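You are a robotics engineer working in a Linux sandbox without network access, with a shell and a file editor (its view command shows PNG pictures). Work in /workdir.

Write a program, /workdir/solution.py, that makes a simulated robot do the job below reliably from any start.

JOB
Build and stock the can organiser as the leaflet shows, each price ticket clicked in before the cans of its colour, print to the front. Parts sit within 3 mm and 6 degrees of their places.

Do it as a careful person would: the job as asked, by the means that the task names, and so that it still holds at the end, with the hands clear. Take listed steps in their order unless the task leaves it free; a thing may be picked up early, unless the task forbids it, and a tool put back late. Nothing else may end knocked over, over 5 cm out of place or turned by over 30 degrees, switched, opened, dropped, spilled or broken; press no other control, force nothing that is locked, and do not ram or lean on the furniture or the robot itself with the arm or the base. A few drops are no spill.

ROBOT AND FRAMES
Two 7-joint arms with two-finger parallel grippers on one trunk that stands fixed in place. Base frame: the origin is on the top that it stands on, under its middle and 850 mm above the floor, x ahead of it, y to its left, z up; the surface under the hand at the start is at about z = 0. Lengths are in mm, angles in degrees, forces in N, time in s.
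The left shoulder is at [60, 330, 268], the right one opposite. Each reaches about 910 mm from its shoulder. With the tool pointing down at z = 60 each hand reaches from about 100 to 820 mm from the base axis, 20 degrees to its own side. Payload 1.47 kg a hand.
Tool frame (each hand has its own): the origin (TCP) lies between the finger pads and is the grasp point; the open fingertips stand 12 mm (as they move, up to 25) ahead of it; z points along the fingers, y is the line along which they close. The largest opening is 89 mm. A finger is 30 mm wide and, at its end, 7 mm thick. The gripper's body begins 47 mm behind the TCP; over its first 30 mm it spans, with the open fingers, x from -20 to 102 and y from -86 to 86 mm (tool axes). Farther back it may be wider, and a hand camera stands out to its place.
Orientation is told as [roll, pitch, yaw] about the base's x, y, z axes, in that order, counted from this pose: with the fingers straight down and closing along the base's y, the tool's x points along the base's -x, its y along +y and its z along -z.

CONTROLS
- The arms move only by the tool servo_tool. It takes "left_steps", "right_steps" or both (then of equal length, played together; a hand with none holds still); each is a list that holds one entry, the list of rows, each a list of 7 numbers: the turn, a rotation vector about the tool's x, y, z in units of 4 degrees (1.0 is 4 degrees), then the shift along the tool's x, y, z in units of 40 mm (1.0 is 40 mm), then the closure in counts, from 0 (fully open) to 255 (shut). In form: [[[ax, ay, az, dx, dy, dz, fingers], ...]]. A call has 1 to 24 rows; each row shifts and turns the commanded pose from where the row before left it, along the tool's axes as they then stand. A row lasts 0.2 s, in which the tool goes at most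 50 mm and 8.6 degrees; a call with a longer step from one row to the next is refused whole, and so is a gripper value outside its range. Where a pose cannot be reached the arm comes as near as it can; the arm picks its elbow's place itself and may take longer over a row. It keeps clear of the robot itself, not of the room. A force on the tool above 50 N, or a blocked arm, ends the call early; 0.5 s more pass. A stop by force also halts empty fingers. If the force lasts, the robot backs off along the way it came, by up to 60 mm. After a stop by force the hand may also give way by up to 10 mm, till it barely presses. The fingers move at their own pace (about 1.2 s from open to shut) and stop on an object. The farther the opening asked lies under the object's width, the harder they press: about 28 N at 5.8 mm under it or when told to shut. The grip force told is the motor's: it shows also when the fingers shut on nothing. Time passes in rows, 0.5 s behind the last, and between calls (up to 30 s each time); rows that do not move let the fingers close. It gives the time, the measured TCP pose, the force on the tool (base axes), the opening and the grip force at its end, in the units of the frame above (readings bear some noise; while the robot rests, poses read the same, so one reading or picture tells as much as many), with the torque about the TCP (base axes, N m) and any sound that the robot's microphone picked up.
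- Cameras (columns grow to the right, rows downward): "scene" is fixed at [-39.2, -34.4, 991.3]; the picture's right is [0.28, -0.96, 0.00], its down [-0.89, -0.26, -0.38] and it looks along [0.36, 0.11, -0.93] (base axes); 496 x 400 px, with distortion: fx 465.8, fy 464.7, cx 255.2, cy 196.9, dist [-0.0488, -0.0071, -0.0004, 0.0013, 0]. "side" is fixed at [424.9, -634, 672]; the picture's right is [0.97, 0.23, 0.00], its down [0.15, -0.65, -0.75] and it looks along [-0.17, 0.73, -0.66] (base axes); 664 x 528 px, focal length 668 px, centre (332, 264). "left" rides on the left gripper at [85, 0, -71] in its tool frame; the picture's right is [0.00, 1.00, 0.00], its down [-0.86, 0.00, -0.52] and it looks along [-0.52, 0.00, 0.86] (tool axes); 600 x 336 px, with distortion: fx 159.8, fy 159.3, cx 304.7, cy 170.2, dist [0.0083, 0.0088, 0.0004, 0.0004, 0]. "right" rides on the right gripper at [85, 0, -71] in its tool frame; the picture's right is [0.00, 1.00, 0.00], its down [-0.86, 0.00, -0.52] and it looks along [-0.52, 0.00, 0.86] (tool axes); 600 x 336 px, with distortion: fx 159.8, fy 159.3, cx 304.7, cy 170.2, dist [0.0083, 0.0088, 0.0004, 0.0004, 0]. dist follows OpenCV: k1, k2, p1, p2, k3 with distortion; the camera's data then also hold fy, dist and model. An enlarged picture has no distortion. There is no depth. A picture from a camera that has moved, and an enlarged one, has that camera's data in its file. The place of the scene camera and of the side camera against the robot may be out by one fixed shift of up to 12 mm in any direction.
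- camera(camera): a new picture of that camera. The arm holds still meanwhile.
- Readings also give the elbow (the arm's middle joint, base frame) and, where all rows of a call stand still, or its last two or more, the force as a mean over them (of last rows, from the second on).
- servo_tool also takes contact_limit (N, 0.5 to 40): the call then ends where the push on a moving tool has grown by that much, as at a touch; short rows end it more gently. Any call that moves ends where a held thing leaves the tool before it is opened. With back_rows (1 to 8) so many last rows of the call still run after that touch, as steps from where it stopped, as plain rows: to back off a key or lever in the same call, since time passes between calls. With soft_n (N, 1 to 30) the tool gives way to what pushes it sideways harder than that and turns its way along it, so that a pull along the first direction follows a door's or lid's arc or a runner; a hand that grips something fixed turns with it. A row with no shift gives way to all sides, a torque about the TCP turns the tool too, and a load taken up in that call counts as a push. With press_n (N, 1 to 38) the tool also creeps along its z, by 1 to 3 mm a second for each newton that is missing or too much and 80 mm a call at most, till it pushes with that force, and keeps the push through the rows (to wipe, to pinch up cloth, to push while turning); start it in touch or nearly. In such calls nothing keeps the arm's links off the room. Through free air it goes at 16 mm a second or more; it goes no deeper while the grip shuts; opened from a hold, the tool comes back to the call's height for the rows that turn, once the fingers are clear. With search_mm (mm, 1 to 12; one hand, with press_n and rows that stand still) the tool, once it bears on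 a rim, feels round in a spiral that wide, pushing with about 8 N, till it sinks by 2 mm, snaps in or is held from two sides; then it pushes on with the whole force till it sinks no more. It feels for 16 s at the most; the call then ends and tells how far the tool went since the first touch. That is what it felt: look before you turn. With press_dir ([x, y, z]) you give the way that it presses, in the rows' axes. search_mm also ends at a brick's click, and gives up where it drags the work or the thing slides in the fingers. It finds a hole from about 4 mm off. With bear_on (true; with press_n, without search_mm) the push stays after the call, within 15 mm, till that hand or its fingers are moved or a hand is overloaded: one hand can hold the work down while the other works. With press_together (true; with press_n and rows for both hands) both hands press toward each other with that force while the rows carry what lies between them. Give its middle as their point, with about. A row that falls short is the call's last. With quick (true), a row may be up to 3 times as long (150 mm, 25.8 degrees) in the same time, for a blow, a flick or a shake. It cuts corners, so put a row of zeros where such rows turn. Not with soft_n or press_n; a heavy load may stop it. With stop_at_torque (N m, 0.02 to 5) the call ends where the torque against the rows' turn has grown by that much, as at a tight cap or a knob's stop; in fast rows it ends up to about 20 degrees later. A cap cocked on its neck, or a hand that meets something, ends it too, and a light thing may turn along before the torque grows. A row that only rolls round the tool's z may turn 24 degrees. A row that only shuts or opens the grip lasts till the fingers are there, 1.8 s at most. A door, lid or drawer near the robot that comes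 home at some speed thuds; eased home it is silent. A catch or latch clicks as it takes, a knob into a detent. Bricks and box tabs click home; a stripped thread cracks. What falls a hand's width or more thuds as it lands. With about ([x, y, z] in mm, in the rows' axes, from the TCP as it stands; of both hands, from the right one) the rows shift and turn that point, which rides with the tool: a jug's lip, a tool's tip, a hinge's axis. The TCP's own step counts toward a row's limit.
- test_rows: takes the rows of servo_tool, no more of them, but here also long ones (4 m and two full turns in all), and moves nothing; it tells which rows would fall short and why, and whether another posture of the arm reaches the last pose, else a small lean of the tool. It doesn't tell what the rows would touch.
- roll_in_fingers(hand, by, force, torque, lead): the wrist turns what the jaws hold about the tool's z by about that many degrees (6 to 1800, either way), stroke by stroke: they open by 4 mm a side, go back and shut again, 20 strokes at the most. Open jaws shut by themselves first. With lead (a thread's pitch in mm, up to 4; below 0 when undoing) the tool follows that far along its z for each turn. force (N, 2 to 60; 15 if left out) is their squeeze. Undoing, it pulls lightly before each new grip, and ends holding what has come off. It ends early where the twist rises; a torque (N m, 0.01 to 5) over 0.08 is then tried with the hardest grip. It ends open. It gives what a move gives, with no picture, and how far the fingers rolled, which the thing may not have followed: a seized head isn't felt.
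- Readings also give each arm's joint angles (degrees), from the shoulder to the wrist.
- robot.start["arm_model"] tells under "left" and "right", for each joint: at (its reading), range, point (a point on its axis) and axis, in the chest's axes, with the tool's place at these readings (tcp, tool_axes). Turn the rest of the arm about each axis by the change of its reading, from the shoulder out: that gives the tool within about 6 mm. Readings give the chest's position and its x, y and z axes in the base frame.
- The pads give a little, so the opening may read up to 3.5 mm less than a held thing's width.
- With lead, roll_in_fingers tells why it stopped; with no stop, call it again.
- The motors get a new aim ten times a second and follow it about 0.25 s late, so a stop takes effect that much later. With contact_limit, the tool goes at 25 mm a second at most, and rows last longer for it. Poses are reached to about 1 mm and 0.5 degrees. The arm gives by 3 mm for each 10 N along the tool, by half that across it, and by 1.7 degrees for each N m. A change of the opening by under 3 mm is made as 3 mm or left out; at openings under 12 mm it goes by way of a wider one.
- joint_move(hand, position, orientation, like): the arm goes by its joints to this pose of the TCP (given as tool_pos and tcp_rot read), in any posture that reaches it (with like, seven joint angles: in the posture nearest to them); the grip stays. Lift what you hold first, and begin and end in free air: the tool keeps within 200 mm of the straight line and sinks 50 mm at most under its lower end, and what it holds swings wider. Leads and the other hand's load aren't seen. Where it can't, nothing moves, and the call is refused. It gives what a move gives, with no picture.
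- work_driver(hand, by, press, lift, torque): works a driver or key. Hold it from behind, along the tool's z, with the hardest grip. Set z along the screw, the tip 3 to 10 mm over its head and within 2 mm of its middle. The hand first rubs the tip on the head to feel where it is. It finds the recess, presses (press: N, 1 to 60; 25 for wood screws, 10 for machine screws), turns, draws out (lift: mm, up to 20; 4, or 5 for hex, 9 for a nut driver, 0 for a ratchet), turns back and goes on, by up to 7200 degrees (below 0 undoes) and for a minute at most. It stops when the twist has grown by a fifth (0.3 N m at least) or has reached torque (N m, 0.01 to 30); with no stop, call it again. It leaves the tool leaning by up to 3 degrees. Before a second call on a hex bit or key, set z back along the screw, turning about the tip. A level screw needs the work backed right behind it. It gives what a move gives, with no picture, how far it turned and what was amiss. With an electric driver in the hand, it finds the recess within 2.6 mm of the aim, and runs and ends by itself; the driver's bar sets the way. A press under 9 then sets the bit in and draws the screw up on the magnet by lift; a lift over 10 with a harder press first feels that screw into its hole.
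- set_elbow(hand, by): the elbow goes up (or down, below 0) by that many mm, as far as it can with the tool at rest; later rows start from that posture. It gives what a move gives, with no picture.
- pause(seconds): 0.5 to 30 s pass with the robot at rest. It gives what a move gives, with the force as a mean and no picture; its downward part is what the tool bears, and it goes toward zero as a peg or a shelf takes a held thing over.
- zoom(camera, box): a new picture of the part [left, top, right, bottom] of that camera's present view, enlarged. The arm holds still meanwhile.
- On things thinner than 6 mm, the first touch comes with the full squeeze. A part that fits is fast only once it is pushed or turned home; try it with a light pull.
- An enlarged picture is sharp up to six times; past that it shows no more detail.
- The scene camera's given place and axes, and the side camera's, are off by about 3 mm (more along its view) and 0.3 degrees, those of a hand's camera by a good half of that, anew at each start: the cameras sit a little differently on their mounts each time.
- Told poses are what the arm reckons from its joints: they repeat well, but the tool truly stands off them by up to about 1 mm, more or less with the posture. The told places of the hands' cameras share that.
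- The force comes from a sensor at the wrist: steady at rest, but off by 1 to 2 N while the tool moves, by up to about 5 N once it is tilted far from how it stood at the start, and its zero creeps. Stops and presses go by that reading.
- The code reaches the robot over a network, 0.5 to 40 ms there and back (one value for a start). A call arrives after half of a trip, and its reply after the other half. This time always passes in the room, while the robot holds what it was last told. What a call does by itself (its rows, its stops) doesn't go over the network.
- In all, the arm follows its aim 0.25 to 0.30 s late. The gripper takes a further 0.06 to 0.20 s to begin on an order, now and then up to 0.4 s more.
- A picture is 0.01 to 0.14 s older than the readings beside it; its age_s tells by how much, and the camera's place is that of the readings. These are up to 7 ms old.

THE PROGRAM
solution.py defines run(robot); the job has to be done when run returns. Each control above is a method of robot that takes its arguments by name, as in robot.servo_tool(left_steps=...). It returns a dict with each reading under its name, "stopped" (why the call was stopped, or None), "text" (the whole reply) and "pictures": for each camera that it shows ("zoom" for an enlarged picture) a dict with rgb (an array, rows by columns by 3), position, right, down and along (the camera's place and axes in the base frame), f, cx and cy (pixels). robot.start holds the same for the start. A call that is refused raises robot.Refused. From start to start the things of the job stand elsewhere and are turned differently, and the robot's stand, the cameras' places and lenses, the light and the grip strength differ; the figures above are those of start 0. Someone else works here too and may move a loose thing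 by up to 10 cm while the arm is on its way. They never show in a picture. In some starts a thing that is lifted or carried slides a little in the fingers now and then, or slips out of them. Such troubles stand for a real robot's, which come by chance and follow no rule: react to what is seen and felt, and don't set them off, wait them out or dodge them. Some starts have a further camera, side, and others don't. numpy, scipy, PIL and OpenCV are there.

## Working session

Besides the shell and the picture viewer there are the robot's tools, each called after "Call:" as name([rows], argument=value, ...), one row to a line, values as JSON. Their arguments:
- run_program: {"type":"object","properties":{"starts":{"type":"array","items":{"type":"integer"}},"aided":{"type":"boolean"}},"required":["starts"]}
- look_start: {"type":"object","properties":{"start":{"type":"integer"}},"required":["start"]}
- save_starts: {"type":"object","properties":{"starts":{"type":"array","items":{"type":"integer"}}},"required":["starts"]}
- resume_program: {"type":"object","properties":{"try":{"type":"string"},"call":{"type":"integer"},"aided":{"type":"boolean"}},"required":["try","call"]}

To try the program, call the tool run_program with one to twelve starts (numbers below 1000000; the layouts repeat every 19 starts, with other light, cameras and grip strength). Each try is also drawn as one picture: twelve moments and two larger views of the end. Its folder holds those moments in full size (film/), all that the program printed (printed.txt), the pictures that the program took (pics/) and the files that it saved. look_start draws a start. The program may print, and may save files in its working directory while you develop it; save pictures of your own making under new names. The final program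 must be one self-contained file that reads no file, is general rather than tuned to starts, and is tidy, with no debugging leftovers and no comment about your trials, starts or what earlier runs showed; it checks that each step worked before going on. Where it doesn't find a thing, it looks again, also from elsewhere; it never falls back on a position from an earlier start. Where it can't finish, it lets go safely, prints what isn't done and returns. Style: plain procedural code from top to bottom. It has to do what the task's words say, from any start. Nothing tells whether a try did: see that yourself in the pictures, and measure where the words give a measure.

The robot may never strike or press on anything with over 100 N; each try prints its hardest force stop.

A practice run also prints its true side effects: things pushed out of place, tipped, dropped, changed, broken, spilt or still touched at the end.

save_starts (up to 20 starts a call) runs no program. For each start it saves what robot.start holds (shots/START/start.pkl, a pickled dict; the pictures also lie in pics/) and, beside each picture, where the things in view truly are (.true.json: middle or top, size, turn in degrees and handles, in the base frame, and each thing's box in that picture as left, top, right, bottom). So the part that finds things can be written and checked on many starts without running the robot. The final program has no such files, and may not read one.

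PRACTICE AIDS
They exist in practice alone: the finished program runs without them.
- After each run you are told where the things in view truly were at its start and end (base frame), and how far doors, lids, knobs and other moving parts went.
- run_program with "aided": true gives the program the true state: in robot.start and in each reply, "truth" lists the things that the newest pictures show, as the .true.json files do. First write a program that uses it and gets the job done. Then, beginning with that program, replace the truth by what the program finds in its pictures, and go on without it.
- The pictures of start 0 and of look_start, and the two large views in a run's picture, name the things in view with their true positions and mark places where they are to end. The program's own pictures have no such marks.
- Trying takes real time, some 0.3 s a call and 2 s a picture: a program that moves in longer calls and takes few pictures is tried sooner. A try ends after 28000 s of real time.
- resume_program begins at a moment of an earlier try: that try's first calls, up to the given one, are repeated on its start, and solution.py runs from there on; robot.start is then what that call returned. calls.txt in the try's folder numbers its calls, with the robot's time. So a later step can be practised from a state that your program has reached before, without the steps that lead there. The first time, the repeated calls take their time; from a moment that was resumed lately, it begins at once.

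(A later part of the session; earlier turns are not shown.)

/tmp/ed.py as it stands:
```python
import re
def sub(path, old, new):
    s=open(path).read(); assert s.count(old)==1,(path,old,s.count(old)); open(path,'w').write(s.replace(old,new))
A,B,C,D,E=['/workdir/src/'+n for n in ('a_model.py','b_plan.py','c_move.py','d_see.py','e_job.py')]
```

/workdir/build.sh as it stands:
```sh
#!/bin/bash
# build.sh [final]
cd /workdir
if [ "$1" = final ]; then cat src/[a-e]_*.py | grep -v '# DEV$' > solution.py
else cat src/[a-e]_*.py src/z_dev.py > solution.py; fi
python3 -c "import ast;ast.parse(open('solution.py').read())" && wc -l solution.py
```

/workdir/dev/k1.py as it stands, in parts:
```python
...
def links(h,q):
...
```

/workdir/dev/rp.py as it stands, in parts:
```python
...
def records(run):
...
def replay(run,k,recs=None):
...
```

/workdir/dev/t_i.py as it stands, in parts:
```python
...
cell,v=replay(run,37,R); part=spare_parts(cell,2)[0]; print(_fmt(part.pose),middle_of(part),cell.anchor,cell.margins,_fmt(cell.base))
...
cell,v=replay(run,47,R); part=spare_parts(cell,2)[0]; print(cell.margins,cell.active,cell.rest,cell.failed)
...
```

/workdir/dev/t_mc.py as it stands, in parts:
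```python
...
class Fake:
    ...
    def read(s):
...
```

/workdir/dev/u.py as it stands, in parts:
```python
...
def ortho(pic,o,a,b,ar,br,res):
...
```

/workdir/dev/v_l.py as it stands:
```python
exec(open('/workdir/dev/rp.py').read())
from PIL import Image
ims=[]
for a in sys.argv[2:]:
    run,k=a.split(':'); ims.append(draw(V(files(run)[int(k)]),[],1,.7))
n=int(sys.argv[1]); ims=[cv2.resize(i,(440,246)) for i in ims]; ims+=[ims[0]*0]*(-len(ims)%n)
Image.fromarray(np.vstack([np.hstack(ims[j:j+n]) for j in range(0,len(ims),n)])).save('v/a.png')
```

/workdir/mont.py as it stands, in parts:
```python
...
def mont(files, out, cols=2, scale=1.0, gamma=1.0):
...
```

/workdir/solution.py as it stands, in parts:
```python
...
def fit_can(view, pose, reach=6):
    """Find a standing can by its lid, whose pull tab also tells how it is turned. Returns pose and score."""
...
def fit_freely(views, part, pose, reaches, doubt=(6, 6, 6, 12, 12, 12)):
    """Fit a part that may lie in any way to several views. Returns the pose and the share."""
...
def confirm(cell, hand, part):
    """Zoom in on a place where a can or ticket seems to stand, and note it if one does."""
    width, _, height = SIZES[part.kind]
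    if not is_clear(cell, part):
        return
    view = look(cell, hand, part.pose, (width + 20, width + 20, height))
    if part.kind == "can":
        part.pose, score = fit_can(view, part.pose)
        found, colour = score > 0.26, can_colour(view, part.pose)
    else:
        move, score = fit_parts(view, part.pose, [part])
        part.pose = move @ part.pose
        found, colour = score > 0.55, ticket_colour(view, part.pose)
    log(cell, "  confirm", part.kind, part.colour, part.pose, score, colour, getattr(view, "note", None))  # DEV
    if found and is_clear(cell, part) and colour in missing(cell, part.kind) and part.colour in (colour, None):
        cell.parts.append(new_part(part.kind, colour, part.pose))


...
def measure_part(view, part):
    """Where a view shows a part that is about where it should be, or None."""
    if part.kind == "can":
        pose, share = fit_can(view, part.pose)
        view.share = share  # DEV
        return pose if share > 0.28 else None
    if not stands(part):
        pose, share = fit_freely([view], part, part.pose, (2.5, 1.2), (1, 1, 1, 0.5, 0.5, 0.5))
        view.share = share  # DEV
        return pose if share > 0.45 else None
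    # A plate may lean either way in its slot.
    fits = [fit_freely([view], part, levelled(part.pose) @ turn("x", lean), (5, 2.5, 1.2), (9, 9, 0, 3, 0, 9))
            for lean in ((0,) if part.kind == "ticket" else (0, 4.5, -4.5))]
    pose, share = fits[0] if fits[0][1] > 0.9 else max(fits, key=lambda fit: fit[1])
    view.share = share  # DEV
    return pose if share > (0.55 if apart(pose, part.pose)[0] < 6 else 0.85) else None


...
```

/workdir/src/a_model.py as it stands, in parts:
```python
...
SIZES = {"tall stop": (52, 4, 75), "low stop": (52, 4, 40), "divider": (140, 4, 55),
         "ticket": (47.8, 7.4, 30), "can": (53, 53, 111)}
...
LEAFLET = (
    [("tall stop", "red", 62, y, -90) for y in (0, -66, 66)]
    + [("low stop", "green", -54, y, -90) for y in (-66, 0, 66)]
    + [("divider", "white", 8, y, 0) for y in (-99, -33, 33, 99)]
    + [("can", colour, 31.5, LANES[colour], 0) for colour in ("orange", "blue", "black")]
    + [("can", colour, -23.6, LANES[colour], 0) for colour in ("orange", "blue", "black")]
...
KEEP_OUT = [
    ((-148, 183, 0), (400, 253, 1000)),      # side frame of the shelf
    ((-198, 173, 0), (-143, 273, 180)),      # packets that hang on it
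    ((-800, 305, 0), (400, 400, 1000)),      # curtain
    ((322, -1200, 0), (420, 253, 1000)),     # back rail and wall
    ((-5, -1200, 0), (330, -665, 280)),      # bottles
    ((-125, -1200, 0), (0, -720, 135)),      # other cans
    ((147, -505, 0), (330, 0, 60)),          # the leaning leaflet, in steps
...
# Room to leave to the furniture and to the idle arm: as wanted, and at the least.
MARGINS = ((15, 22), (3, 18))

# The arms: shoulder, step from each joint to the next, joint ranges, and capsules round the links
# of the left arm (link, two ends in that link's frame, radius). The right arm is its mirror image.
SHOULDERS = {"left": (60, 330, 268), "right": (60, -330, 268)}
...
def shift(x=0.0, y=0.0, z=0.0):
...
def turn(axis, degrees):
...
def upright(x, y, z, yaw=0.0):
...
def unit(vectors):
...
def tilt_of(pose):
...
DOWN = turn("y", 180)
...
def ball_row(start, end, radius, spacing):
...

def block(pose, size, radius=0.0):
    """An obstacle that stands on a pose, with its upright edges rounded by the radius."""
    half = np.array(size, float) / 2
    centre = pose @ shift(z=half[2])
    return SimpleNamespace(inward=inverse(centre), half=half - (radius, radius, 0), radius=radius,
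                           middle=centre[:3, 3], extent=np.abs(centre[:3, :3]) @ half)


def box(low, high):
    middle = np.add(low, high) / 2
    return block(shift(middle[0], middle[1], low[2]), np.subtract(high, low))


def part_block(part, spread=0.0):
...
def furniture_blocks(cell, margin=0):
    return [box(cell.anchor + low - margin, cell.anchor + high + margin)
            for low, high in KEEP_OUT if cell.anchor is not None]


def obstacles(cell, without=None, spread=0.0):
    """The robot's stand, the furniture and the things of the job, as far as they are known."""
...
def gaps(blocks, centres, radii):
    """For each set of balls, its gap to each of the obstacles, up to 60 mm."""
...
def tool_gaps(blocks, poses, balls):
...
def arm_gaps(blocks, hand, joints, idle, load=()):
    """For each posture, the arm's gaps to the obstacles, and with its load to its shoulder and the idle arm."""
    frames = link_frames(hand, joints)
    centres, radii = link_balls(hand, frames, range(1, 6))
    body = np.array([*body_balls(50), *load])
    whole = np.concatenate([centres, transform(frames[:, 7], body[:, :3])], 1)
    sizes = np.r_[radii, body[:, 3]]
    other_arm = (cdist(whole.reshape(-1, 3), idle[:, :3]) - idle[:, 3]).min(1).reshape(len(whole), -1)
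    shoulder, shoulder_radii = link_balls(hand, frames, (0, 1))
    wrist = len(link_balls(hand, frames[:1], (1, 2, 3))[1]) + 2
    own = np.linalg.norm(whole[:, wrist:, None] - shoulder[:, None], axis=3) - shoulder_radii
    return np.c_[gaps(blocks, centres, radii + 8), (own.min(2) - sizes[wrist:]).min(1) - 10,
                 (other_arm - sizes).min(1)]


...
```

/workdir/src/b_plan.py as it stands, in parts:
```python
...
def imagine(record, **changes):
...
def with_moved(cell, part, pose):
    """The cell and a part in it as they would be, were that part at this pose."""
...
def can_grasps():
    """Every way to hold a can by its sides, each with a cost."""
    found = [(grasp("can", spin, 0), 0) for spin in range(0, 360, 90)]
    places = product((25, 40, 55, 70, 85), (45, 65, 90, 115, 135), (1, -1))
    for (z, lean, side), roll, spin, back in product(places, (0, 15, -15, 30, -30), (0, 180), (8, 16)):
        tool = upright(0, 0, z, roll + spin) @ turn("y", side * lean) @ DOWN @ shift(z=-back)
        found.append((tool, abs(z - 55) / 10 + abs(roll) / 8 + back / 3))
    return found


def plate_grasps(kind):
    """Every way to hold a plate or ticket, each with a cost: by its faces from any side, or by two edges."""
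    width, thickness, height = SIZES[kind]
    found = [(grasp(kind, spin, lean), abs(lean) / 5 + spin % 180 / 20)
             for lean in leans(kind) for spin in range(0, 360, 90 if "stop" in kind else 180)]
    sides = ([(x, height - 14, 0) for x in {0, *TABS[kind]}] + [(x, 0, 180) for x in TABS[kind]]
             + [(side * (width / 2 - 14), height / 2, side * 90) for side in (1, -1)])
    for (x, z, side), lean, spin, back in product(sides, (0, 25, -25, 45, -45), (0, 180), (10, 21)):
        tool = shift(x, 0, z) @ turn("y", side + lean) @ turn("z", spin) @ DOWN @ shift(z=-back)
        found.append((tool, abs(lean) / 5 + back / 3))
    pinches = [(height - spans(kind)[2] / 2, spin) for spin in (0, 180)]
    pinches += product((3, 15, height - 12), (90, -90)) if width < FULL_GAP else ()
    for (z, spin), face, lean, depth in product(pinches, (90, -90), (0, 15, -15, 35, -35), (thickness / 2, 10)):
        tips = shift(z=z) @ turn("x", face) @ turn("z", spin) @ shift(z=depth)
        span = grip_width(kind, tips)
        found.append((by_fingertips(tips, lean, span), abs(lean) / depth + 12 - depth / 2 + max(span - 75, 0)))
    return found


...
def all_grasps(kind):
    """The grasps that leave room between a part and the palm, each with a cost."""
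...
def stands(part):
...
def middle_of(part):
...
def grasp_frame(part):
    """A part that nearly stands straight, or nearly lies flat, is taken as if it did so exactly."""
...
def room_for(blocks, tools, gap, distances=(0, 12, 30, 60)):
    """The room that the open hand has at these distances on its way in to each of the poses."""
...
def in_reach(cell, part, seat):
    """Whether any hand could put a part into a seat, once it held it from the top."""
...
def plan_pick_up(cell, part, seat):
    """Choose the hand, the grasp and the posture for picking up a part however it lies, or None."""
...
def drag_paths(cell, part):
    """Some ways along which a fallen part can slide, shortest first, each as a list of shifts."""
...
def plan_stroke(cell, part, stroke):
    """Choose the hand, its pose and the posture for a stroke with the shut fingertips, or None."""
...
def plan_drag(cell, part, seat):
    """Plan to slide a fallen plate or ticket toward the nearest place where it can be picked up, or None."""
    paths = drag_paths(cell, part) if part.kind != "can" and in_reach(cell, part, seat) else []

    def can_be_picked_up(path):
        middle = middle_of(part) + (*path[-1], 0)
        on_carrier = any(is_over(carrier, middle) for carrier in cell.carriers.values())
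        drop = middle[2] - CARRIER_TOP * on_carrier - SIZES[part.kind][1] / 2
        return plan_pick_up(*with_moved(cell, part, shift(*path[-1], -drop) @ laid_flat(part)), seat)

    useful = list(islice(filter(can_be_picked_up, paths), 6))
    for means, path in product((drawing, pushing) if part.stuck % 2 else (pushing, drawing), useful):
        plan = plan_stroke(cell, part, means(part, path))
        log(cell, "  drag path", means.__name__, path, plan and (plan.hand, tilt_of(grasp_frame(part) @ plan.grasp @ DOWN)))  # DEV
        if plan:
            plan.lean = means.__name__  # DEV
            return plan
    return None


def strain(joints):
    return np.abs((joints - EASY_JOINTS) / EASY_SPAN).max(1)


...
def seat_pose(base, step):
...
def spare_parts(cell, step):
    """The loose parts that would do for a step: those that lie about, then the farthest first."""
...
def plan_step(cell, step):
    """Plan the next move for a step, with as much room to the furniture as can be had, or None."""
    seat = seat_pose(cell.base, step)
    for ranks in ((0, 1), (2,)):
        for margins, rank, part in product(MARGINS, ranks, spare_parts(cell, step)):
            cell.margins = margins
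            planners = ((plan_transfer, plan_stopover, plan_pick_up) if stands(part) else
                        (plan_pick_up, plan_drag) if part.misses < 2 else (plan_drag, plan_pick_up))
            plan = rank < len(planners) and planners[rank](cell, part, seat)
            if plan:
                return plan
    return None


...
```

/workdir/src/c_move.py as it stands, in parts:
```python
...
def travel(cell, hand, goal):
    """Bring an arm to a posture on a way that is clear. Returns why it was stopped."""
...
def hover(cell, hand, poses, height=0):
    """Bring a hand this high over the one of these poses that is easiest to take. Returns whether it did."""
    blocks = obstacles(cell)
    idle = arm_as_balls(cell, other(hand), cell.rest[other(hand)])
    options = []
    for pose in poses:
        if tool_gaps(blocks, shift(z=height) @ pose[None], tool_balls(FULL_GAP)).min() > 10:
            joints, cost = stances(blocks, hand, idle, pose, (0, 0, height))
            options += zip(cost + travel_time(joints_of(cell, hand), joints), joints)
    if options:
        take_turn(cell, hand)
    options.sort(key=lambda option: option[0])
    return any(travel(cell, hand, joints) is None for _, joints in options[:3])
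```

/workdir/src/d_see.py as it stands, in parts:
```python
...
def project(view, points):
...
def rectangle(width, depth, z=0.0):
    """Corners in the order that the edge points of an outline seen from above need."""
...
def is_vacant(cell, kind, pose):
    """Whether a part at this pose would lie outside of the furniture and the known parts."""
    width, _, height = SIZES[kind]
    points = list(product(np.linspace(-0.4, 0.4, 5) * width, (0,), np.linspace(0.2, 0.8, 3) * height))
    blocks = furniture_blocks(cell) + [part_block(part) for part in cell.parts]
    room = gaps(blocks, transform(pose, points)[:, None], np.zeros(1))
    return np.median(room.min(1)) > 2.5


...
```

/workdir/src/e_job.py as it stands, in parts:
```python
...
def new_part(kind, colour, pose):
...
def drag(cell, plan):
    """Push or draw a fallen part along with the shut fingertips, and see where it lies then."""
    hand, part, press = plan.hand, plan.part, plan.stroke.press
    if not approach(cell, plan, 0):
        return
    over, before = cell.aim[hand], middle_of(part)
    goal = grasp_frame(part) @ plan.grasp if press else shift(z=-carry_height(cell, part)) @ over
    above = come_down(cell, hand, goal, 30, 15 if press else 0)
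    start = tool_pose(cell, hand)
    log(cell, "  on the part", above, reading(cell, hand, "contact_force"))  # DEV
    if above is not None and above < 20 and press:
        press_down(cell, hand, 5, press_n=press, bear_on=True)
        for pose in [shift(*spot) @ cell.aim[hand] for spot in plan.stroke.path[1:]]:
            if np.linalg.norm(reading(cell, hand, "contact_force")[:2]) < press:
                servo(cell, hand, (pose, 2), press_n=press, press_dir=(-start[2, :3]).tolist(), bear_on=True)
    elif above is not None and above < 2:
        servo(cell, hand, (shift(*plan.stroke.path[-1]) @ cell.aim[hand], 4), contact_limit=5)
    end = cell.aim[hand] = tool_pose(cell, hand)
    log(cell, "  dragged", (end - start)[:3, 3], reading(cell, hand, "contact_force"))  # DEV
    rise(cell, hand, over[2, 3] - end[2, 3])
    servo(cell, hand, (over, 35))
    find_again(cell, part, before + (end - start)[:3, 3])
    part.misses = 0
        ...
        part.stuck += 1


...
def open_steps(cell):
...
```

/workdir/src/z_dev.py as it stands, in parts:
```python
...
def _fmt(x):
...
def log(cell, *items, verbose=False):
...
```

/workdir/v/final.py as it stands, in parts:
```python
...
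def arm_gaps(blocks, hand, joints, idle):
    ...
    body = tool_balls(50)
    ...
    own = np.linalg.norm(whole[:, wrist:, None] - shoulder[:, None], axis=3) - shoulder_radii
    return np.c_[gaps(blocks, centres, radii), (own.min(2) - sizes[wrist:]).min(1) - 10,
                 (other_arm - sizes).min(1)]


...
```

```bash
cd /workdir && export OMP_NUM_THREADS=1 OPENBLAS_NUM_THREADS=1 && sed -i 's/gaps(blocks, centres, radii + 8)/gaps(blocks, centres, radii)/' src/a_model.py && (python3 dev/t_mc.py 1900 1910 > /tmp/a0.txt & python3 dev/t_mc.py 1910 1919 > /tmp/a1.txt; wait); cat /tmp/a0.txt /tmp/a1.txt | cut -c1-170; grep -h "slid (" runs/0{28,29,30,31,38,40}_*/log.txt | wc -l
```

```text
1900 ok near 60 60 32 49 41 slid 0 x0 maxcost 25 tight 1 stopovers 2 t 480 cpu 40 [] []
1901 ok near 60 60 24 51 46 slid 0 x0 maxcost 28 tight 1 stopovers 1 t 466 cpu 25 [] []
1902 ok near 60 60 27 49 42 slid 0 x0 maxcost 18 tight 1 stopovers 1 t 481 cpu 24 [] []
1903 ok near 60 60 60 60 37 slid 46 x1 maxcost 21 tight 0 stopovers 0 t 423 cpu 12 [] []
1904 ok near 60 60 60 58 38 slid 71 x1 maxcost 20 tight 0 stopovers 0 t 424 cpu 14 [] []
1905 ok near 60 60 48 53 35 slid 0 x0 maxcost 16 tight 0 stopovers 0 t 438 cpu 14 [] []
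1906 ok near 60 60 60 58 36 slid 26 x1 maxcost 15 tight 0 stopovers 0 t 413 cpu 11 [] []
1907 ok near 60 60 48 35 39 slid 0 x0 maxcost 20 tight 0 stopovers 0 t 445 cpu 13 [] []
1908 ok near 60 60 58 60 37 slid 97 x2 maxcost 16 tight 0 stopovers 0 t 443 cpu 12 [] ['NO PUSH 1 False']
1909 ok near 60 36 19 17 19 slid 0 x0 maxcost 29 tight 1 stopovers 0 t 431 cpu 36 [] []
1910 ok near 60 60 46 53 45 slid 26 x1 maxcost 20 tight 0 stopovers 0 t 422 cpu 10 [] []
1911 ok near 60 60 42 55 43 slid 0 x0 maxcost 17 tight 0 stopovers 0 t 417 cpu 10 [] []
1912 ok near 60 60 50 52 33 slid -26 x1 maxcost 15 tight 0 stopovers 0 t 445 cpu 16 [] []
1913 ok near 60 30 37 58 42 slid 0 x0 maxcost 18 tight 0 stopovers 0 t 459 cpu 20 [] []
1914 ok near 60 60 38 60 37 slid 0 x0 maxcost 21 tight 0 stopovers 0 t 461 cpu 15 [] []
1915 ok near 60 60 60 55 42 slid 0 x0 maxcost 15 tight 0 stopovers 0 t 390 cpu 11 [] []
1916 ok near 60 60 60 58 35 slid 0 x0 maxcost 17 tight 0 stopovers 0 t 452 cpu 17 [] []
1917 ok near 60 60 45 59 43 slid 46 x1 maxcost 18 tight 0 stopovers 0 t 425 cpu 12 [] []
1918 ok near 60 60 31 48 38 slid 0 x0 maxcost 24 tight 0 stopovers 1 t 483 cpu 23 [] []
24
```

```bash
cd /workdir && export OMP_NUM_THREADS=1 OPENBLAS_NUM_THREADS=1 && python3 - <<'E'
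exec(open('/tmp/ed.py').read())
sub(A,'''def block(pose, size, radius=0.0):
    """An obstacle that stands on a pose, with its upright edges rounded by the radius."""''','''def block(pose, size, radius=0.0, berth=0.0):
    """An obstacle that stands on a pose, with rounded upright edges and a wider berth for the arm's links."""''')
sub(A,"half=half - (radius, radius, 0), radius=radius,\n","half=half - (radius, radius, 0), radius=radius, berth=berth,\n")
sub(A,"def box(low, high):","def box(low, high, berth=0.0):")
sub(A,"np.subtract(high, low))","np.subtract(high, low), berth=berth)")
sub(A,"cell.anchor + high + margin)","cell.anchor + high + margin, LINK_BERTH)")
sub(A,"MARGINS = ((15, 22), (3, 18))\n","MARGINS = ((15, 22), (3, 18))\n# The links feel nothing, so they keep this much farther from the furniture than the hand.\nLINK_BERTH = 8\n")
sub(A,"""    return np.c_[gaps(blocks, centres, radii), (own.min(2) - sizes[wrist:]).min(1) - 10,
                 (other_arm - sizes).min(1)]""","""    return np.c_[gaps(blocks, centres, radii) - [item.berth for item in blocks],
                 (own.min(2) - sizes[wrist:]).min(1) - 10, (other_arm - sizes).min(1)]""")
sub(C,"""    options.sort(key=lambda option: option[0])
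    return any(travel(cell, hand, joints) is None for _, joints in options[:3])
""","""    for _, joints in sorted(options, key=lambda option: option[0])[:3]:
        stopped = travel(cell, hand, joints)
        if not stopped or "blocked" in stopped:
            return not stopped
    return False
""")
sub(B,'''    paths = drag_paths(cell, part) if part.kind != "can" and in_reach(cell, part, seat) else []
''','''    paths = drag_paths(cell, part) if in_reach(cell, part, seat) else []
''')
sub(B,'''def strain(joints):''','''def plan_shove(cell, part, seat):
    """Plan to push a fallen can lengthwise to the nearest place where it can be picked up, or None."""
    axis, middle = unit(part.pose[:3, 2] * (1, 1, 0)), middle_of(part)
    blocks, balls = obstacles(imagine(cell, anchor=None), part), ball_row((0, 0, 24), (0, 0, 87), 18, 16)
    for distance, way in product(range(20, 240, 15), (axis, -axis)):
        path = np.linspace(0 * way, (distance + 20) * way, 9)
        if tool_gaps(blocks, np.array([shift(*spot) for spot in path]) @ part.pose, balls).min() < 0:
            continue
        if plan_pick_up(*with_moved(cell, part, shift(*distance * way) @ part.pose), seat):
            aside = np.cross(way, (0, 0, 1))
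            starts = [(middle - 77 * way + off * aside - (0, 0, 4), abs(off)) for off in (0, 12, -12)]
            plan = plan_stroke(cell, part, SimpleNamespace(starts=starts, press=0, path=path[:, :2]))
            log(cell, "  shove", distance, way, plan and (plan.hand, tilt_of(grasp_frame(part) @ plan.grasp @ DOWN)))  # DEV
            if plan:
                plan.lean = "shove"  # DEV
                return plan
    return None


def strain(joints):''')
sub(B,'''            planners = ((plan_transfer, plan_stopover, plan_pick_up) if stands(part) else
                        (plan_pick_up, plan_drag) if part.misses < 2 else (plan_drag, plan_pick_up))''','''            slide = plan_shove if part.kind == "can" else plan_drag
            planners = ((plan_transfer, plan_stopover, plan_pick_up) if stands(part) else
                        (plan_pick_up, slide) if part.misses < 2 else (slide, plan_pick_up))''')
E
cat > dev/t_shove.py <<'E'
from dev.rp import *
for run in sys.argv[1:]:
    R=records(run); cell=SimpleNamespace(**R[-1]['state']); step=open_steps(cell)[0]
    if len(cell.parts)<len(LEAFLET):
        pose=upright(352.5,-26.7,37.1,-6)@turn('y',90)@shift(z=-55.5) if '106' in run else upright(472,58,27,-90)@turn('y',90)@shift(z=-55.5)
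        cell.parts.append(new_part('can',LEAFLET[step][1],pose))
    t=time.time(); plan=plan_step(cell,step)
    print(run,step,plan and (plan.hand,plan.lean,plan.cost,cell.margins),'cpu %.0f'%(time.time()-t))
E
python3 dev/t_shove.py 040_start209 040_start101 040_start102 040_start106 040_start103
```

```text
040_start209 15 None cpu 15
040_start101 14 None cpu 12
  shove 80 (-1.00 -0.03 0.00) None
  shove 95 (-1.00 -0.03 0.00) None
  shove 110 (-1.00 -0.03 0.00) None
  shove 125 (-1.00 -0.03 0.00) None
  shove 140 (-1.00 -0.03 0.00) None
  shove 155 (-1.00 -0.03 0.00) None
  shove 170 (-1.00 -0.03 0.00) None
  shove 185 (-1.00 -0.03 0.00) None
  shove 200 (-1.00 -0.03 0.00) None
  shove 50 (1.00 0.03 -0.00) (left 0.00)
040_start102 13 ('left', 'shove', np.float64(4.825606116749376), (3, 18)) cpu 27
  shove 35 (0.99 -0.10 0.00) (right 0.00)
040_start106 15 ('right', 'shove', np.float64(4.83224008461878), (15, 22)) cpu 2
  shove 65 (0.00 -1.0 0.00) None
  shove 80 (0.00 -1.0 0.00) None
  shove 95 (0.00 -1.0 0.00) None
  shove 110 (0.00 -1.0 0.00) None
  shove 125 (0.00 -1.0 0.00) None
  shove 140 (0.00 -1.0 0.00) None
  shove 155 (0.00 -1.0 0.00) None
  shove 170 (0.00 -1.0 0.00) None
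  shove 185 (0.00 -1.0 0.00) None
040_start103 14 None cpu 33
```

```bash
cd /workdir && export OMP_NUM_THREADS=1 OPENBLAS_NUM_THREADS=1 && cat > /tmp/t3.py <<'E'
from dev.rp import *
for run in ('040_start209','040_start101'):
    R=records(run); cell=SimpleNamespace(**R[-1]['state']); step=open_steps(cell)[0]; part=spare_parts(cell,step)[0]; seat=seat_pose(cell.base,step)
    cell.margins=MARGINS[1]; axis=unit(part.pose[:3,2]*(1,1,0)); print(run,middle_of(part)-cell.anchor,axis,_fmt(cell.carriers['tray']),cell.anchor)
    blocks, balls = obstacles(imagine(cell, anchor=None), part), ball_row((0, 0, 24), (0, 0, 87), 18, 16)
    for d in range(0,260,30):
        c,p=with_moved(cell,part,shift(*-d*axis)@part.pose); B=obstacles(c,p); pose=grasp_frame(p)
        rooms=[room_for(B,(pose@t)[None],64)[0] for t,_ in all_grasps('can') if tilt_of(pose@t@DOWN)<62]
        pl=plan_pick_up(c,p,seat)
        print(d,tool_gaps(blocks,p.pose[None],balls).min().round(1),np.max(rooms).round(1),sum(np.array(rooms)>.5),pl and pl.lean)
E
python3 /tmp/t3.py; python3 dev/v_l.py 4 040_start209:61 040_start209:62 040_start209:63 040_start209:64 040_start101:55 040_start101:56 040_start101:57 040_start101:58
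```

```text
Traceback (most recent call last):
  File "/tmp/t3.py", line 4, in <module>
    cell.margins=MARGINS[1]; axis=unit(part.pose[:3,2]*(1,1,0)); print(run,middle_of(part)-cell.anchor,axis,_fmt(cell.carriers['tray']),cell.anchor)
                                                                                                            ^^^^
NameError: name '_fmt' is not defined
```

View /workdir/v/a.png

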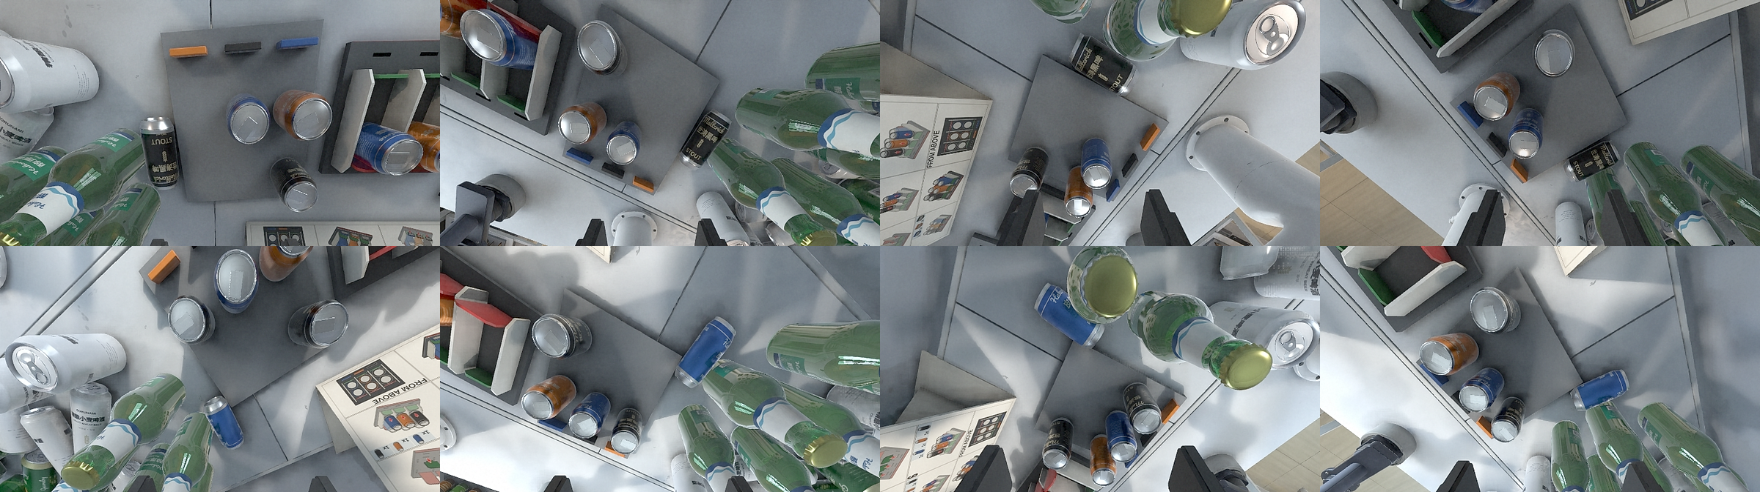

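```bash
cd /workdir && export OMP_NUM_THREADS=1 OPENBLAS_NUM_THREADS=1 && sed -i "s/_fmt(cell.carriers\['tray'\])/cell.carriers['tray'][:2,3]/" /tmp/t3.py && python3 /tmp/t3.py; cat > dev/ortho.py <<'E'
from dev.rp import *
# ortho.py z run:k ... : table plane round the tray, anchor-relative, x up, y left
z=float(sys.argv[1]); ims=[]
xs=np.arange(340,-200,-1.); ys=np.arange(-380,-860,-1.)
for a in sys.argv[2:]:
    run,k=a.split(':'); cell,v=replay(run,int(k)); nom=np.r_[np.round((cell.anchor[:2]-(308,307))/50)*50+(308,307),0]
    G=np.stack([*np.meshgrid(xs,ys,indexing='ij'),np.full((len(xs),len(ys)),z)],-1)+nom
    uv=project(v,G.reshape(-1,3)).reshape(len(xs),len(ys),2).astype('f4')
    im=cv2.remap((255*(v.rgb/255.)**.7).astype('u1'),uv[...,0],uv[...,1],cv2.INTER_LINEAR)
    for lo,hi in KEEP_OUT[4:7]: cv2.rectangle(im,(int(-380-lo[1]),int(340-lo[0])),(int(-380-hi[1]),int(340-hi[0])),(255,0,0),1)
    for x in range(-200,340,50):
        for y in range(-850,-380,50): cv2.circle(im,(-380-y,340-x),2 if (x,y)==(0,-700) else 1,(255,255,0),-1)
    ims.append(im)
mont(ims,'v/a.png',3)
E
python3 dev/ortho.py 0 040_start101:56 040_start101:58 040_start209:64
```

```text
040_start209 [  37.09 -641.43   26.03] [1.   0.02 0.  ] [ 299.58 -200.68] [307.22 304.73   0.  ]
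0 7.9 -14.7 0 None
30 7.9 -1.6 0 None
60 7.9 -1.1 0 None
90 6.7 -0.9 0 None
120 5.4 -0.9 0 None
150 0.3 -2.4 0 None
180 -22.1 -2.5 0 None
210 -43.9 -2.5 0 None
240 -44.0 -12.0 0 None
040_start101 [ 143.43 -654.25   26.59] [ 1.   -0.08  0.  ] [344.49  -0.81] [362.02 521.39   0.  ]
0 8.3 -27.4 0 None
30 6.8 -24.9 0 None
60 3.2 -22.3 0 None
90 -0.1 -18.3 0 None
120 -2.9 -10.6 0 None
150 -4.9 3.1 4 ('fallen', np.float64(25.429103206667133), 1, np.int64(53), np.float64(3.756887818723669), 4)
180 -5.6 4.1 11 ('fallen', np.float64(25.429103206667133), 1, np.int64(53), np.float64(5.015672609075182), 11)
210 -5.7 5.4 16 ('fallen', np.float64(0.4296506677415823), 1, np.int64(53), np.float64(5.369318073856391), 16)
240 -9.1 5.4 10 ('fallen', np.float64(0.4296506677415823), 1, np.int64(53), np.float64(5.369388672722039), 10)
```

View /workdir/v/a.png

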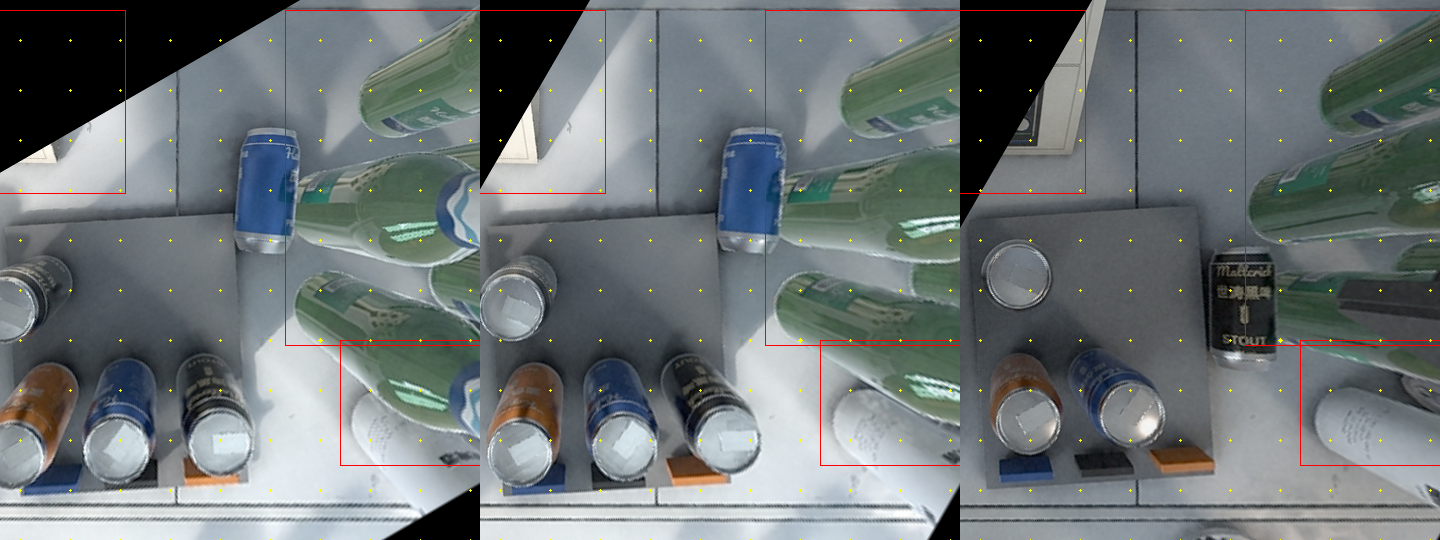

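```bash
cd /workdir && export OMP_NUM_THREADS=1 OPENBLAS_NUM_THREADS=1 && python3 - <<'E'
exec(open('/tmp/ed.py').read())
sub(A,"""    ((-5, -1200, 0), (330, -665, 280)),      # bottles
    ((-125, -1200, 0), (0, -720, 135)),      # other cans""","""    ((-5, -1200, 0), (175, -665, 280)),      # bottles
    ((175, -1200, 0), (330, -730, 280)),
    ((-125, -1200, 0), (0, -725, 135)),      # other cans""")
sub(B,"(0, 15, -15, 30, -30), (0, 180), (8, 16))","(0, 8, -8, 18, -18, 30, -30), (0, 180), (8, 16))")
sub(D,"""    width, _, height = SIZES[kind]
    points = list(product(np.linspace(-0.4, 0.4, 5) * width""","""    width, thickness, height = SIZES[kind]
    points = list(product(np.linspace(-0.4, 0.4, 5) * width""")
sub(D,"blocks = furniture_blocks(cell) + [part_block(part) for part in cell.parts]","blocks = furniture_blocks(cell, -thickness) + [part_block(part) for part in cell.parts]")
sub(E,"@ cell.aim[hand], 4), contact_limit=5)\n    end =","@ cell.aim[hand], 4), contact_limit=7)\n    end =")
E
python3 dev/t_shove.py 040_start209 040_start101 040_start102 040_start106 040_start103
```

```text
  shove 50 (-1.00 -0.02 -0.00) (left 40.0)
040_start209 15 ('left', 'shove', np.float64(9.499460218728293), (3, 18)) cpu 14
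  shove 35 (1.00 -0.08 0.00) (right 40.0)
040_start101 14 ('right', 'shove', np.float64(6.409191725114129), (3, 18)) cpu 10
  shove 80 (-1.00 -0.03 0.00) None
  shove 95 (-1.00 -0.03 0.00) None
  shove 110 (-1.00 -0.03 0.00) None
  shove 125 (-1.00 -0.03 0.00) None
  shove 140 (-1.00 -0.03 0.00) None
  shove 155 (-1.00 -0.03 0.00) None
  shove 170 (-1.00 -0.03 0.00) None
  shove 185 (-1.00 -0.03 0.00) None
  shove 200 (-1.00 -0.03 0.00) None
  shove 50 (1.00 0.03 -0.00) (left 0.00)
040_start102 13 ('left', 'shove', np.float64(4.825606116749376), (3, 18)) cpu 34
  shove 35 (0.99 -0.10 0.00) (right 0.00)
040_start106 15 ('right', 'shove', np.float64(4.83224008461878), (15, 22)) cpu 2
  shove 80 (0.00 -1.0 0.00) None
  shove 95 (0.00 -1.0 0.00) None
  shove 110 (0.00 -1.0 0.00) None
  shove 125 (0.00 -1.0 0.00) None
  shove 140 (0.00 -1.0 0.00) None
  shove 155 (0.00 -1.0 0.00) None
  shove 170 (0.00 -1.0 0.00) None
  shove 65 (0.00 -1.0 0.00) None
  shove 80 (0.00 -1.0 0.00) None
  shove 95 (0.00 -1.0 0.00) None
  shove 110 (0.00 -1.0 0.00) None
  shove 125 (0.00 -1.0 0.00) None
  shove 140 (0.00 -1.0 0.00) None
  shove 155 (0.00 -1.0 0.00) None
  shove 170 (0.00 -1.0 0.00) None
  shove 185 (0.00 -1.0 0.00) None
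040_start103 14 None cpu 45
```

```bash
cd /workdir && export OMP_NUM_THREADS=1 OPENBLAS_NUM_THREADS=1 && python3 - <<'E'
exec(open('/tmp/ed.py').read())
sub(A,"(175, -665, 280)","(182, -665, 280)")
sub(A,"((175, -1200, 0)","((182, -1200, 0)")
sub(E,'''    if part.kind == "can":
        pose, share = fit_can(view, part.pose)
        view.share = share  # DEV
        return pose if share > 0.28 else None
    if not stands(part):
        pose, share = fit_freely([view], part, part.pose, (2.5, 1.2), (1, 1, 1, 0.5, 0.5, 0.5))
        view.share = share  # DEV
        return pose if share > 0.45 else None
''','''    if not stands(part):
        pose, share = fit_freely([view], part, part.pose, (2.5, 1.2), (1, 1, 1, 0.5, 0.5, 0.5))
        view.share = share  # DEV
        return pose if share > 0.45 else None
    if part.kind == "can":
        pose, share = fit_can(view, part.pose)
        view.share = share  # DEV
        return pose if share > 0.28 else None
''')
sub(E,'''    if part.kind == "can":
        plan.grasp = turn''','''    if part.kind == "can" and stands(part):
        plan.grasp = turn''')
E
(python3 dev/t_mc.py 1900 1910 > /tmp/a0.txt & python3 dev/t_mc.py 1910 1919 > /tmp/a1.txt; wait); cat /tmp/a0.txt /tmp/a1.txt | cut -c1-170; ./build.sh && cat dev/x_drop6.py >> solution.py
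```

```text
1900 ok near 60 60 32 56 46 slid 0 x0 maxcost 25 tight 1 stopovers 2 t 481 cpu 40 [] []
1901 ok near 60 60 25 56 46 slid 0 x0 maxcost 28 tight 1 stopovers 1 t 471 cpu 25 [] []
1902 ok near 60 60 25 52 43 slid 0 x0 maxcost 16 tight 1 stopovers 1 t 489 cpu 24 [] []
1903 ok near 60 60 60 60 37 slid 46 x1 maxcost 23 tight 0 stopovers 0 t 423 cpu 12 [] []
1904 ok near 60 60 60 58 38 slid 71 x1 maxcost 20 tight 0 stopovers 0 t 424 cpu 13 [] []
1905 ok near 60 60 48 56 59 slid 0 x0 maxcost 16 tight 0 stopovers 0 t 436 cpu 14 [] []
1906 ok near 60 60 60 58 36 slid 26 x1 maxcost 15 tight 0 stopovers 0 t 413 cpu 11 [] []
1907 ok near 60 60 48 60 39 slid 0 x0 maxcost 20 tight 0 stopovers 0 t 445 cpu 13 [] []
1908 ok near 60 60 60 60 37 slid 97 x2 maxcost 16 tight 0 stopovers 0 t 443 cpu 13 [] ['NO PUSH 1 False']
1909 ok near 60 32 28 19 17 slid 0 x0 maxcost 32 tight 1 stopovers 0 t 436 cpu 41 [] []
1910 ok near 60 60 60 53 45 slid 26 x1 maxcost 20 tight 0 stopovers 0 t 423 cpu 10 [] []
1911 ok near 60 60 42 55 43 slid 0 x0 maxcost 17 tight 0 stopovers 0 t 417 cpu 9 [] []
1912 ok near 60 60 50 55 57 slid -26 x1 maxcost 16 tight 0 stopovers 0 t 457 cpu 18 [] []
1913 ok near 60 30 43 60 57 slid 0 x0 maxcost 22 tight 0 stopovers 0 t 453 cpu 18 [-180] []
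1914 ok near 60 60 47 60 40 slid 0 x0 maxcost 21 tight 0 stopovers 0 t 455 cpu 15 [] []
1915 ok near 60 60 60 55 42 slid 0 x0 maxcost 15 tight 0 stopovers 0 t 390 cpu 11 [] []
1916 ok near 60 60 60 60 50 slid 0 x0 maxcost 18 tight 0 stopovers 0 t 437 cpu 16 [-180] []
1917 ok near 60 60 60 59 43 slid 46 x1 maxcost 18 tight 0 stopovers 0 t 425 cpu 11 [] []
1918 ok near 60 60 31 58 56 slid 0 x0 maxcost 26 tight 0 stopovers 1 t 489 cpu 23 [] []
2496 solution.py
```

```bash
cd /workdir && for s in 210 211 212 100; do echo == $s; awk '/FORCED/{c=1} c' runs/040_start$s/log.txt | grep -aE " can (blue|black|orange) (left|right)|seen|check|NO DEL" | grep -av ticket | cut -c1-120 | head -32; done
```

```text
== 210
 459 #336 v59 12 can black left lean 0 cost 4.2 None
 463 #340 v60   seen None 0.03 False False 
 512 #373 v69 12 can black right lean 0 cost 11.3 None
 527 #377 v70   seen <381.7 -121.8 16.0|-97.0> 0.56 (0.70 2.0) 0.00 
 552 #393 v72   seen <302.6 110.2 18.0|-6.0> 0.60 (0.30 1.9) 0.00 
 552 #393 v72   check <0.3 0.0 0.0|-1.9> 0.30 0.02
 552 #393 v72 13 can orange right lean 0 cost 2.2 None
 557 #398 v73   seen <272.6 -130.8 16.0|27.0> 0.58 (0.57 1.00) 0.00 
 581 #413 v75   seen <243.4 48.4 18.0|-5.0> 0.51 (0.61 0.83) 0.00 
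 581 #413 v75   check <0.6 -0.1 0.0|-0.8> 0.61 -0.06
 581 #413 v75 14 can blue right lean 0 cost 11.0 None
 586 #418 v76   seen <272.9 -202.2 16.0|51.0> 0.62 (0.51 2.0) 0.00 
 599 #427 v76 14 can blue right lean 0 cost 10.2 None
 603 #431 v77   seen None 0.03 False False 
 621 #446 v82 14 can blue left lean (fallen 0.15 1 53 12.2 220) cost 33.5 None
 645 #453 v83   seen None 0.00 False False 
 653 #458 v83 NO DELIVERY None
 677 #471 v83 NO DELIVERY <372.8 -201.5 16.0|0.1>
 693 #478 v83 14 can blue right lean 0 cost 9.9 None
 697 #482 v84   seen <373.3 -202.2 16.0|17.0> 0.50 (0.86 16.9) 0.00 
 720 #498 v86   seen <236.7 -17.3 18.0|12.0> 0.48 (1.0 1.1) 0.00 
 720 #498 v86   check <-1.0 -0.1 0.0|16.1> 1.0 -0.07
 720 #498 v86 15 can black left lean (fallen 30.0 1 53 5.3 2) cost 46.2 None
 736 #507 v87   seen None 0.09 False False 
 748 #512 v87 NO DELIVERY None
 779 #529 v87 NO DELIVERY <372.8 -201.5 16.0|0.1>
 797 #536 v87 15 can black right lean 0 cost 9.1 None
 801 #540 v88   seen <374.2 -200.6 16.0|-17.0> 0.40 (1.7 17.1) 0.00 
 826 #556 v90   seen <248.0 114.2 18.0|-24.0> 0.51 (0.81 1.2) 0.00 
 826 #556 v90   check <0.8 0.2 0.0|-19.9> 0.81 0.16
 831 #561 v91   seen <192.8 -130.4 16.0|-89.6> 1.0 (1.1 0.20) 0.17 
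 851 #575 v93   seen <181.6 -12.9 18.0|-94.2> 1.0 (0.10 0.14) 0.04 
== 211
 456 #341 v64 12 can black left lean (fallen 0.33 1 53 11.8 12) cost 35.1 None
 481 #350 v65   seen None 0.13 False False 
 490 #355 v65 NO DELIVERY None
 521 #372 v65 NO DELIVERY <380.4 -206.5 16.0|-1.0>
 538 #379 v65 12 can black right lean 0 cost 4.8 None
 541 #383 v66   seen <379.3 -206.2 16.0|27.0> 0.50 (1.1 28.0) 0.00 
 569 #399 v68   seen <315.5 36.7 18.0|-98.0> 0.43 (0.28 3.3) 0.00 
 569 #399 v68   check <-0.2 0.2 0.0|-3.3> 0.28 0.18
 569 #399 v68 13 can orange right lean 0 cost 4.9 None
 574 #403 v69   seen <280.0 -133.6 16.0|24.0> 0.56 (0.10 1.0) 0.00 
 599 #419 v71   seen <253.0 98.4 18.0|-94.0> 0.53 (1.7 0.78) 0.00 
 599 #419 v71   check <-1.4 -0.8 0.0|0.8> 1.7 -0.82
 602 #423 v72   seen <253.1 98.2 18.0|-95.0> 0.54 (0.22 1.00) 0.00 
 615 #434 v73   seen <254.1 97.7 18.0|-94.0> 0.53 (0.89 1.00) 0.00 
 615 #434 v73   check <-0.8 0.3 0.0|0.8> 0.89 0.33
 615 #434 v73 14 can blue right lean 0 cost 12.8 None
 623 #439 v74   seen <280.2 -206.5 16.0|51.0> 0.52 (0.86 0.00) 0.00 
 648 #455 v76   seen <187.6 103.2 18.0|-94.0> 0.46 (0.94 0.71) 0.00 
 648 #455 v76   check <-0.8 -0.6 0.0|0.7> 0.94 -0.56
 648 #455 v76 15 can black left lean 0 cost 16.8 None
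 663 #464 v77   seen <380.3 -135.0 16.0|-26.0> 0.53 (1.2 1.0) 0.00 
 700 #490 v81 15 can black left lean (fallen 44.4 1 53 5.8 3) cost 43.7 None
 724 #498 v82   seen None 0.08 False False 
 736 #503 v82 NO DELIVERY None
 765 #519 v82 NO DELIVERY <380.4 -206.5 16.0|-1.0>
 788 #526 v82 15 can black left lean 0 cost 17.5 None
 800 #533 v83   seen <379.8 -206.9 16.0|-92.0> 0.41 (0.72 91.0) 0.00 
 826 #549 v85   seen <320.8 90.8 18.0|-9.0> 0.53 (0.40 4.2) 0.00 
 826 #549 v85   check <-0.0 0.4 0.0|85.8> 0.40 0.40
 837 #558 v86   seen <199.4 -134.1 16.0|-90.0> 1.0 (0.46 0.25) 0.23 
 858 #573 v88   seen <192.6 158.5 18.0|175.5> 1.0 (0.36 0.25) 0.01 
 858 #573 v88   check <0.2 0.3 0.0|0.2> 0.36 0.32
== 212
 412 #315 v56 10 can orange left lean 0 cost 1.0 None
 417 #319 v57   seen <382.0 -13.7 16.0|2.0> 0.57 (7.0 1.0) 0.00 
 440 #335 v59   seen <362.4 254.2 18.0|3.0> 0.57 (0.71 1.0) 0.00 
 440 #335 v59   check <0.7 0.1 0.0|1.0> 0.71 0.08
 440 #335 v59 11 can blue left lean -15 cost 9.2 None
 449 #340 v60   seen <380.0 -79.2 16.0|22.0> 0.44 (0.50 3.0) 0.00 
 473 #356 v62   seen <365.3 186.3 18.0|3.0> 0.51 (1.3 0.88) 0.00 
 473 #356 v62   check <0.9 -0.9 0.0|0.9> 1.3 -0.93
 473 #356 v62 12 can black left lean 0 cost 6.4 None
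 479 #361 v63   seen <280.1 -79.0 16.0|-1.0> 0.47 (0.85 1.0) 0.00 
 506 #378 v65   seen <360.5 318.6 18.0|3.0> 0.55 (1.5 0.86) 0.00 
 506 #378 v65   check <1.2 -0.9 0.0|0.9> 1.5 -0.94
 506 #378 v65 13 can orange left lean 0 cost 2.3 None
 512 #383 v66   seen <279.9 64.6 16.0|25.0> 0.57 (0.71 0.00) 0.00 
 535 #397 v68   seen <306.9 251.4 18.0|1.0> 0.53 (0.22 1.2) 0.00 
 535 #397 v68   check <0.2 -0.1 0.0|-1.2> 0.22 -0.11
 535 #397 v68 14 can blue left lean 0 cost 10.7 None
 541 #402 v69   seen <279.6 -7.6 16.0|52.0> 0.56 (1.1 1.00) 0.00 
 556 #411 v69 14 can blue left lean 0 cost 10.0 None
 560 #415 v70   seen None 0.15 False False 
 586 #433 v75 14 can blue left lean (fallen 19.6 0 53 9.2 231) cost 27.0 None
 606 #439 v76   seen None 0.00 False False 
 614 #444 v76 NO DELIVERY <379.7 -7.1 16.0|1.0>
 632 #451 v76 14 can blue left lean 0 cost 13.4 None
 638 #456 v77   seen <380.5 -7.8 16.0|-142.0> 0.51 (1.1 29.5) 0.00 
 661 #471 v79   seen <308.8 184.0 18.0|-151.0> 0.51 (1.2 3.1) 0.00 
 661 #471 v79   check <0.2 -1.2 0.0|-153.1> 1.2 -1.2
 661 #471 v79 15 can black left lean 0 cost 10.4 None
 666 #475 v80   seen <379.8 64.2 16.0|-25.0> 0.57 (1.0 1.0) 0.00 
 692 #491 v82   seen <305.1 317.4 18.0|1.0> 0.50 (0.95 1.1) 0.00 
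 692 #491 v82   check <0.9 -0.3 0.0|-1.1> 0.95 -0.33
 697 #496 v83   seen <200.0 65.1 16.0|-90.1> 1.0 (0.75 0.34) 0.31 
== 100
 455 #350 v63 12 can black left lean 0 cost 7.8 None
 459 #354 v64   seen <332.0 -231.7 16.0|-6.0> 0.50 (3.3 6.0) 0.00 
 486 #370 v66   seen <265.8 163.0 18.0|8.0> 0.55 (1.4 2.0) 0.00 
 486 #370 v66   check <0.4 -1.3 0.0|2.0> 1.4 -1.3
 486 #370 v66 13 can orange left lean 0 cost 2.3 None
 492 #375 v67   seen <330.0 -85.3 16.0|24.0> 0.57 (0.41 3.0) 0.00 
 515 #390 v69   seen <217.8 92.8 18.0|7.0> 0.55 (0.64 0.92) 0.00 
 515 #390 v69   check <0.5 -0.5 0.0|0.9> 0.64 -0.45
 515 #390 v69 14 can blue left lean 0 cost 11.2 None
 521 #395 v70   seen <329.7 -157.3 16.0|48.0> 0.52 (0.50 4.0) 0.00 
 534 #404 v70 14 can blue left lean 0 cost 9.8 None
 538 #408 v71   seen None 0.02 False False 
 638 #464 v88 14 can blue left lean (fallen 11.3 1 53 10.4 45) cost 37.7 None
 660 #471 v89   seen None 0.07 False False 
 668 #476 v89 NO DELIVERY None
 702 #494 v89 NO DELIVERY <429.6 -157.3 16.0|-1.0>
 718 #501 v89 14 can blue right lean 0 cost 13.0 None
 726 #507 v90   seen <430.5 -156.4 16.0|-66.0> 0.56 (1.3 65.0) 0.00 
 752 #523 v92   seen <224.7 27.5 18.0|-57.0> 0.50 (0.14 0.60) 0.00 
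 752 #523 v92   check <0.1 0.1 0.0|-63.1> 0.14 0.09
 752 #523 v92 15 can black right lean 0 cost 8.7 None
 758 #528 v93   seen <430.1 -85.4 16.0|-26.0> 0.47 (0.51 0.00) 0.00 
 783 #545 v95   seen <210.1 158.8 18.0|3.0> 0.48 (0.60 3.1) 0.00 
 783 #545 v95   check <-0.6 0.1 0.0|-3.1> 0.60 0.06
 791 #550 v96   seen <250.5 -85.1 16.0|-90.0> 1.0 (0.72 0.31) 0.31 
 813 #565 v98   seen <168.5 21.7 18.0|-84.1> 1.0 (0.35 0.35) 0.33 
 813 #565 v98   check <-0.3 0.1 0.0|-0.1> 0.35 -0.11
 827 #575 v99   seen <250.0 -228.7 16.0|-90.9> 0.98 (1.1 0.82) 0.27 
 848 #590 v101   seen <161.2 87.5 18.0|-83.9> 1.0 (0.45 0.19) 0.09 
 848 #590 v101   check <-0.4 -0.1 0.0|0.2> 0.46 -0.19
 861 #600 v102   seen <250.3 -156.7 16.0|-90.0> 0.95 (1.0 0.30) 0.30 
 882 #615 v104   seen <154.5 152.9 18.0|-83.9> 0.79 (0.20 0.49) 0.49 
```

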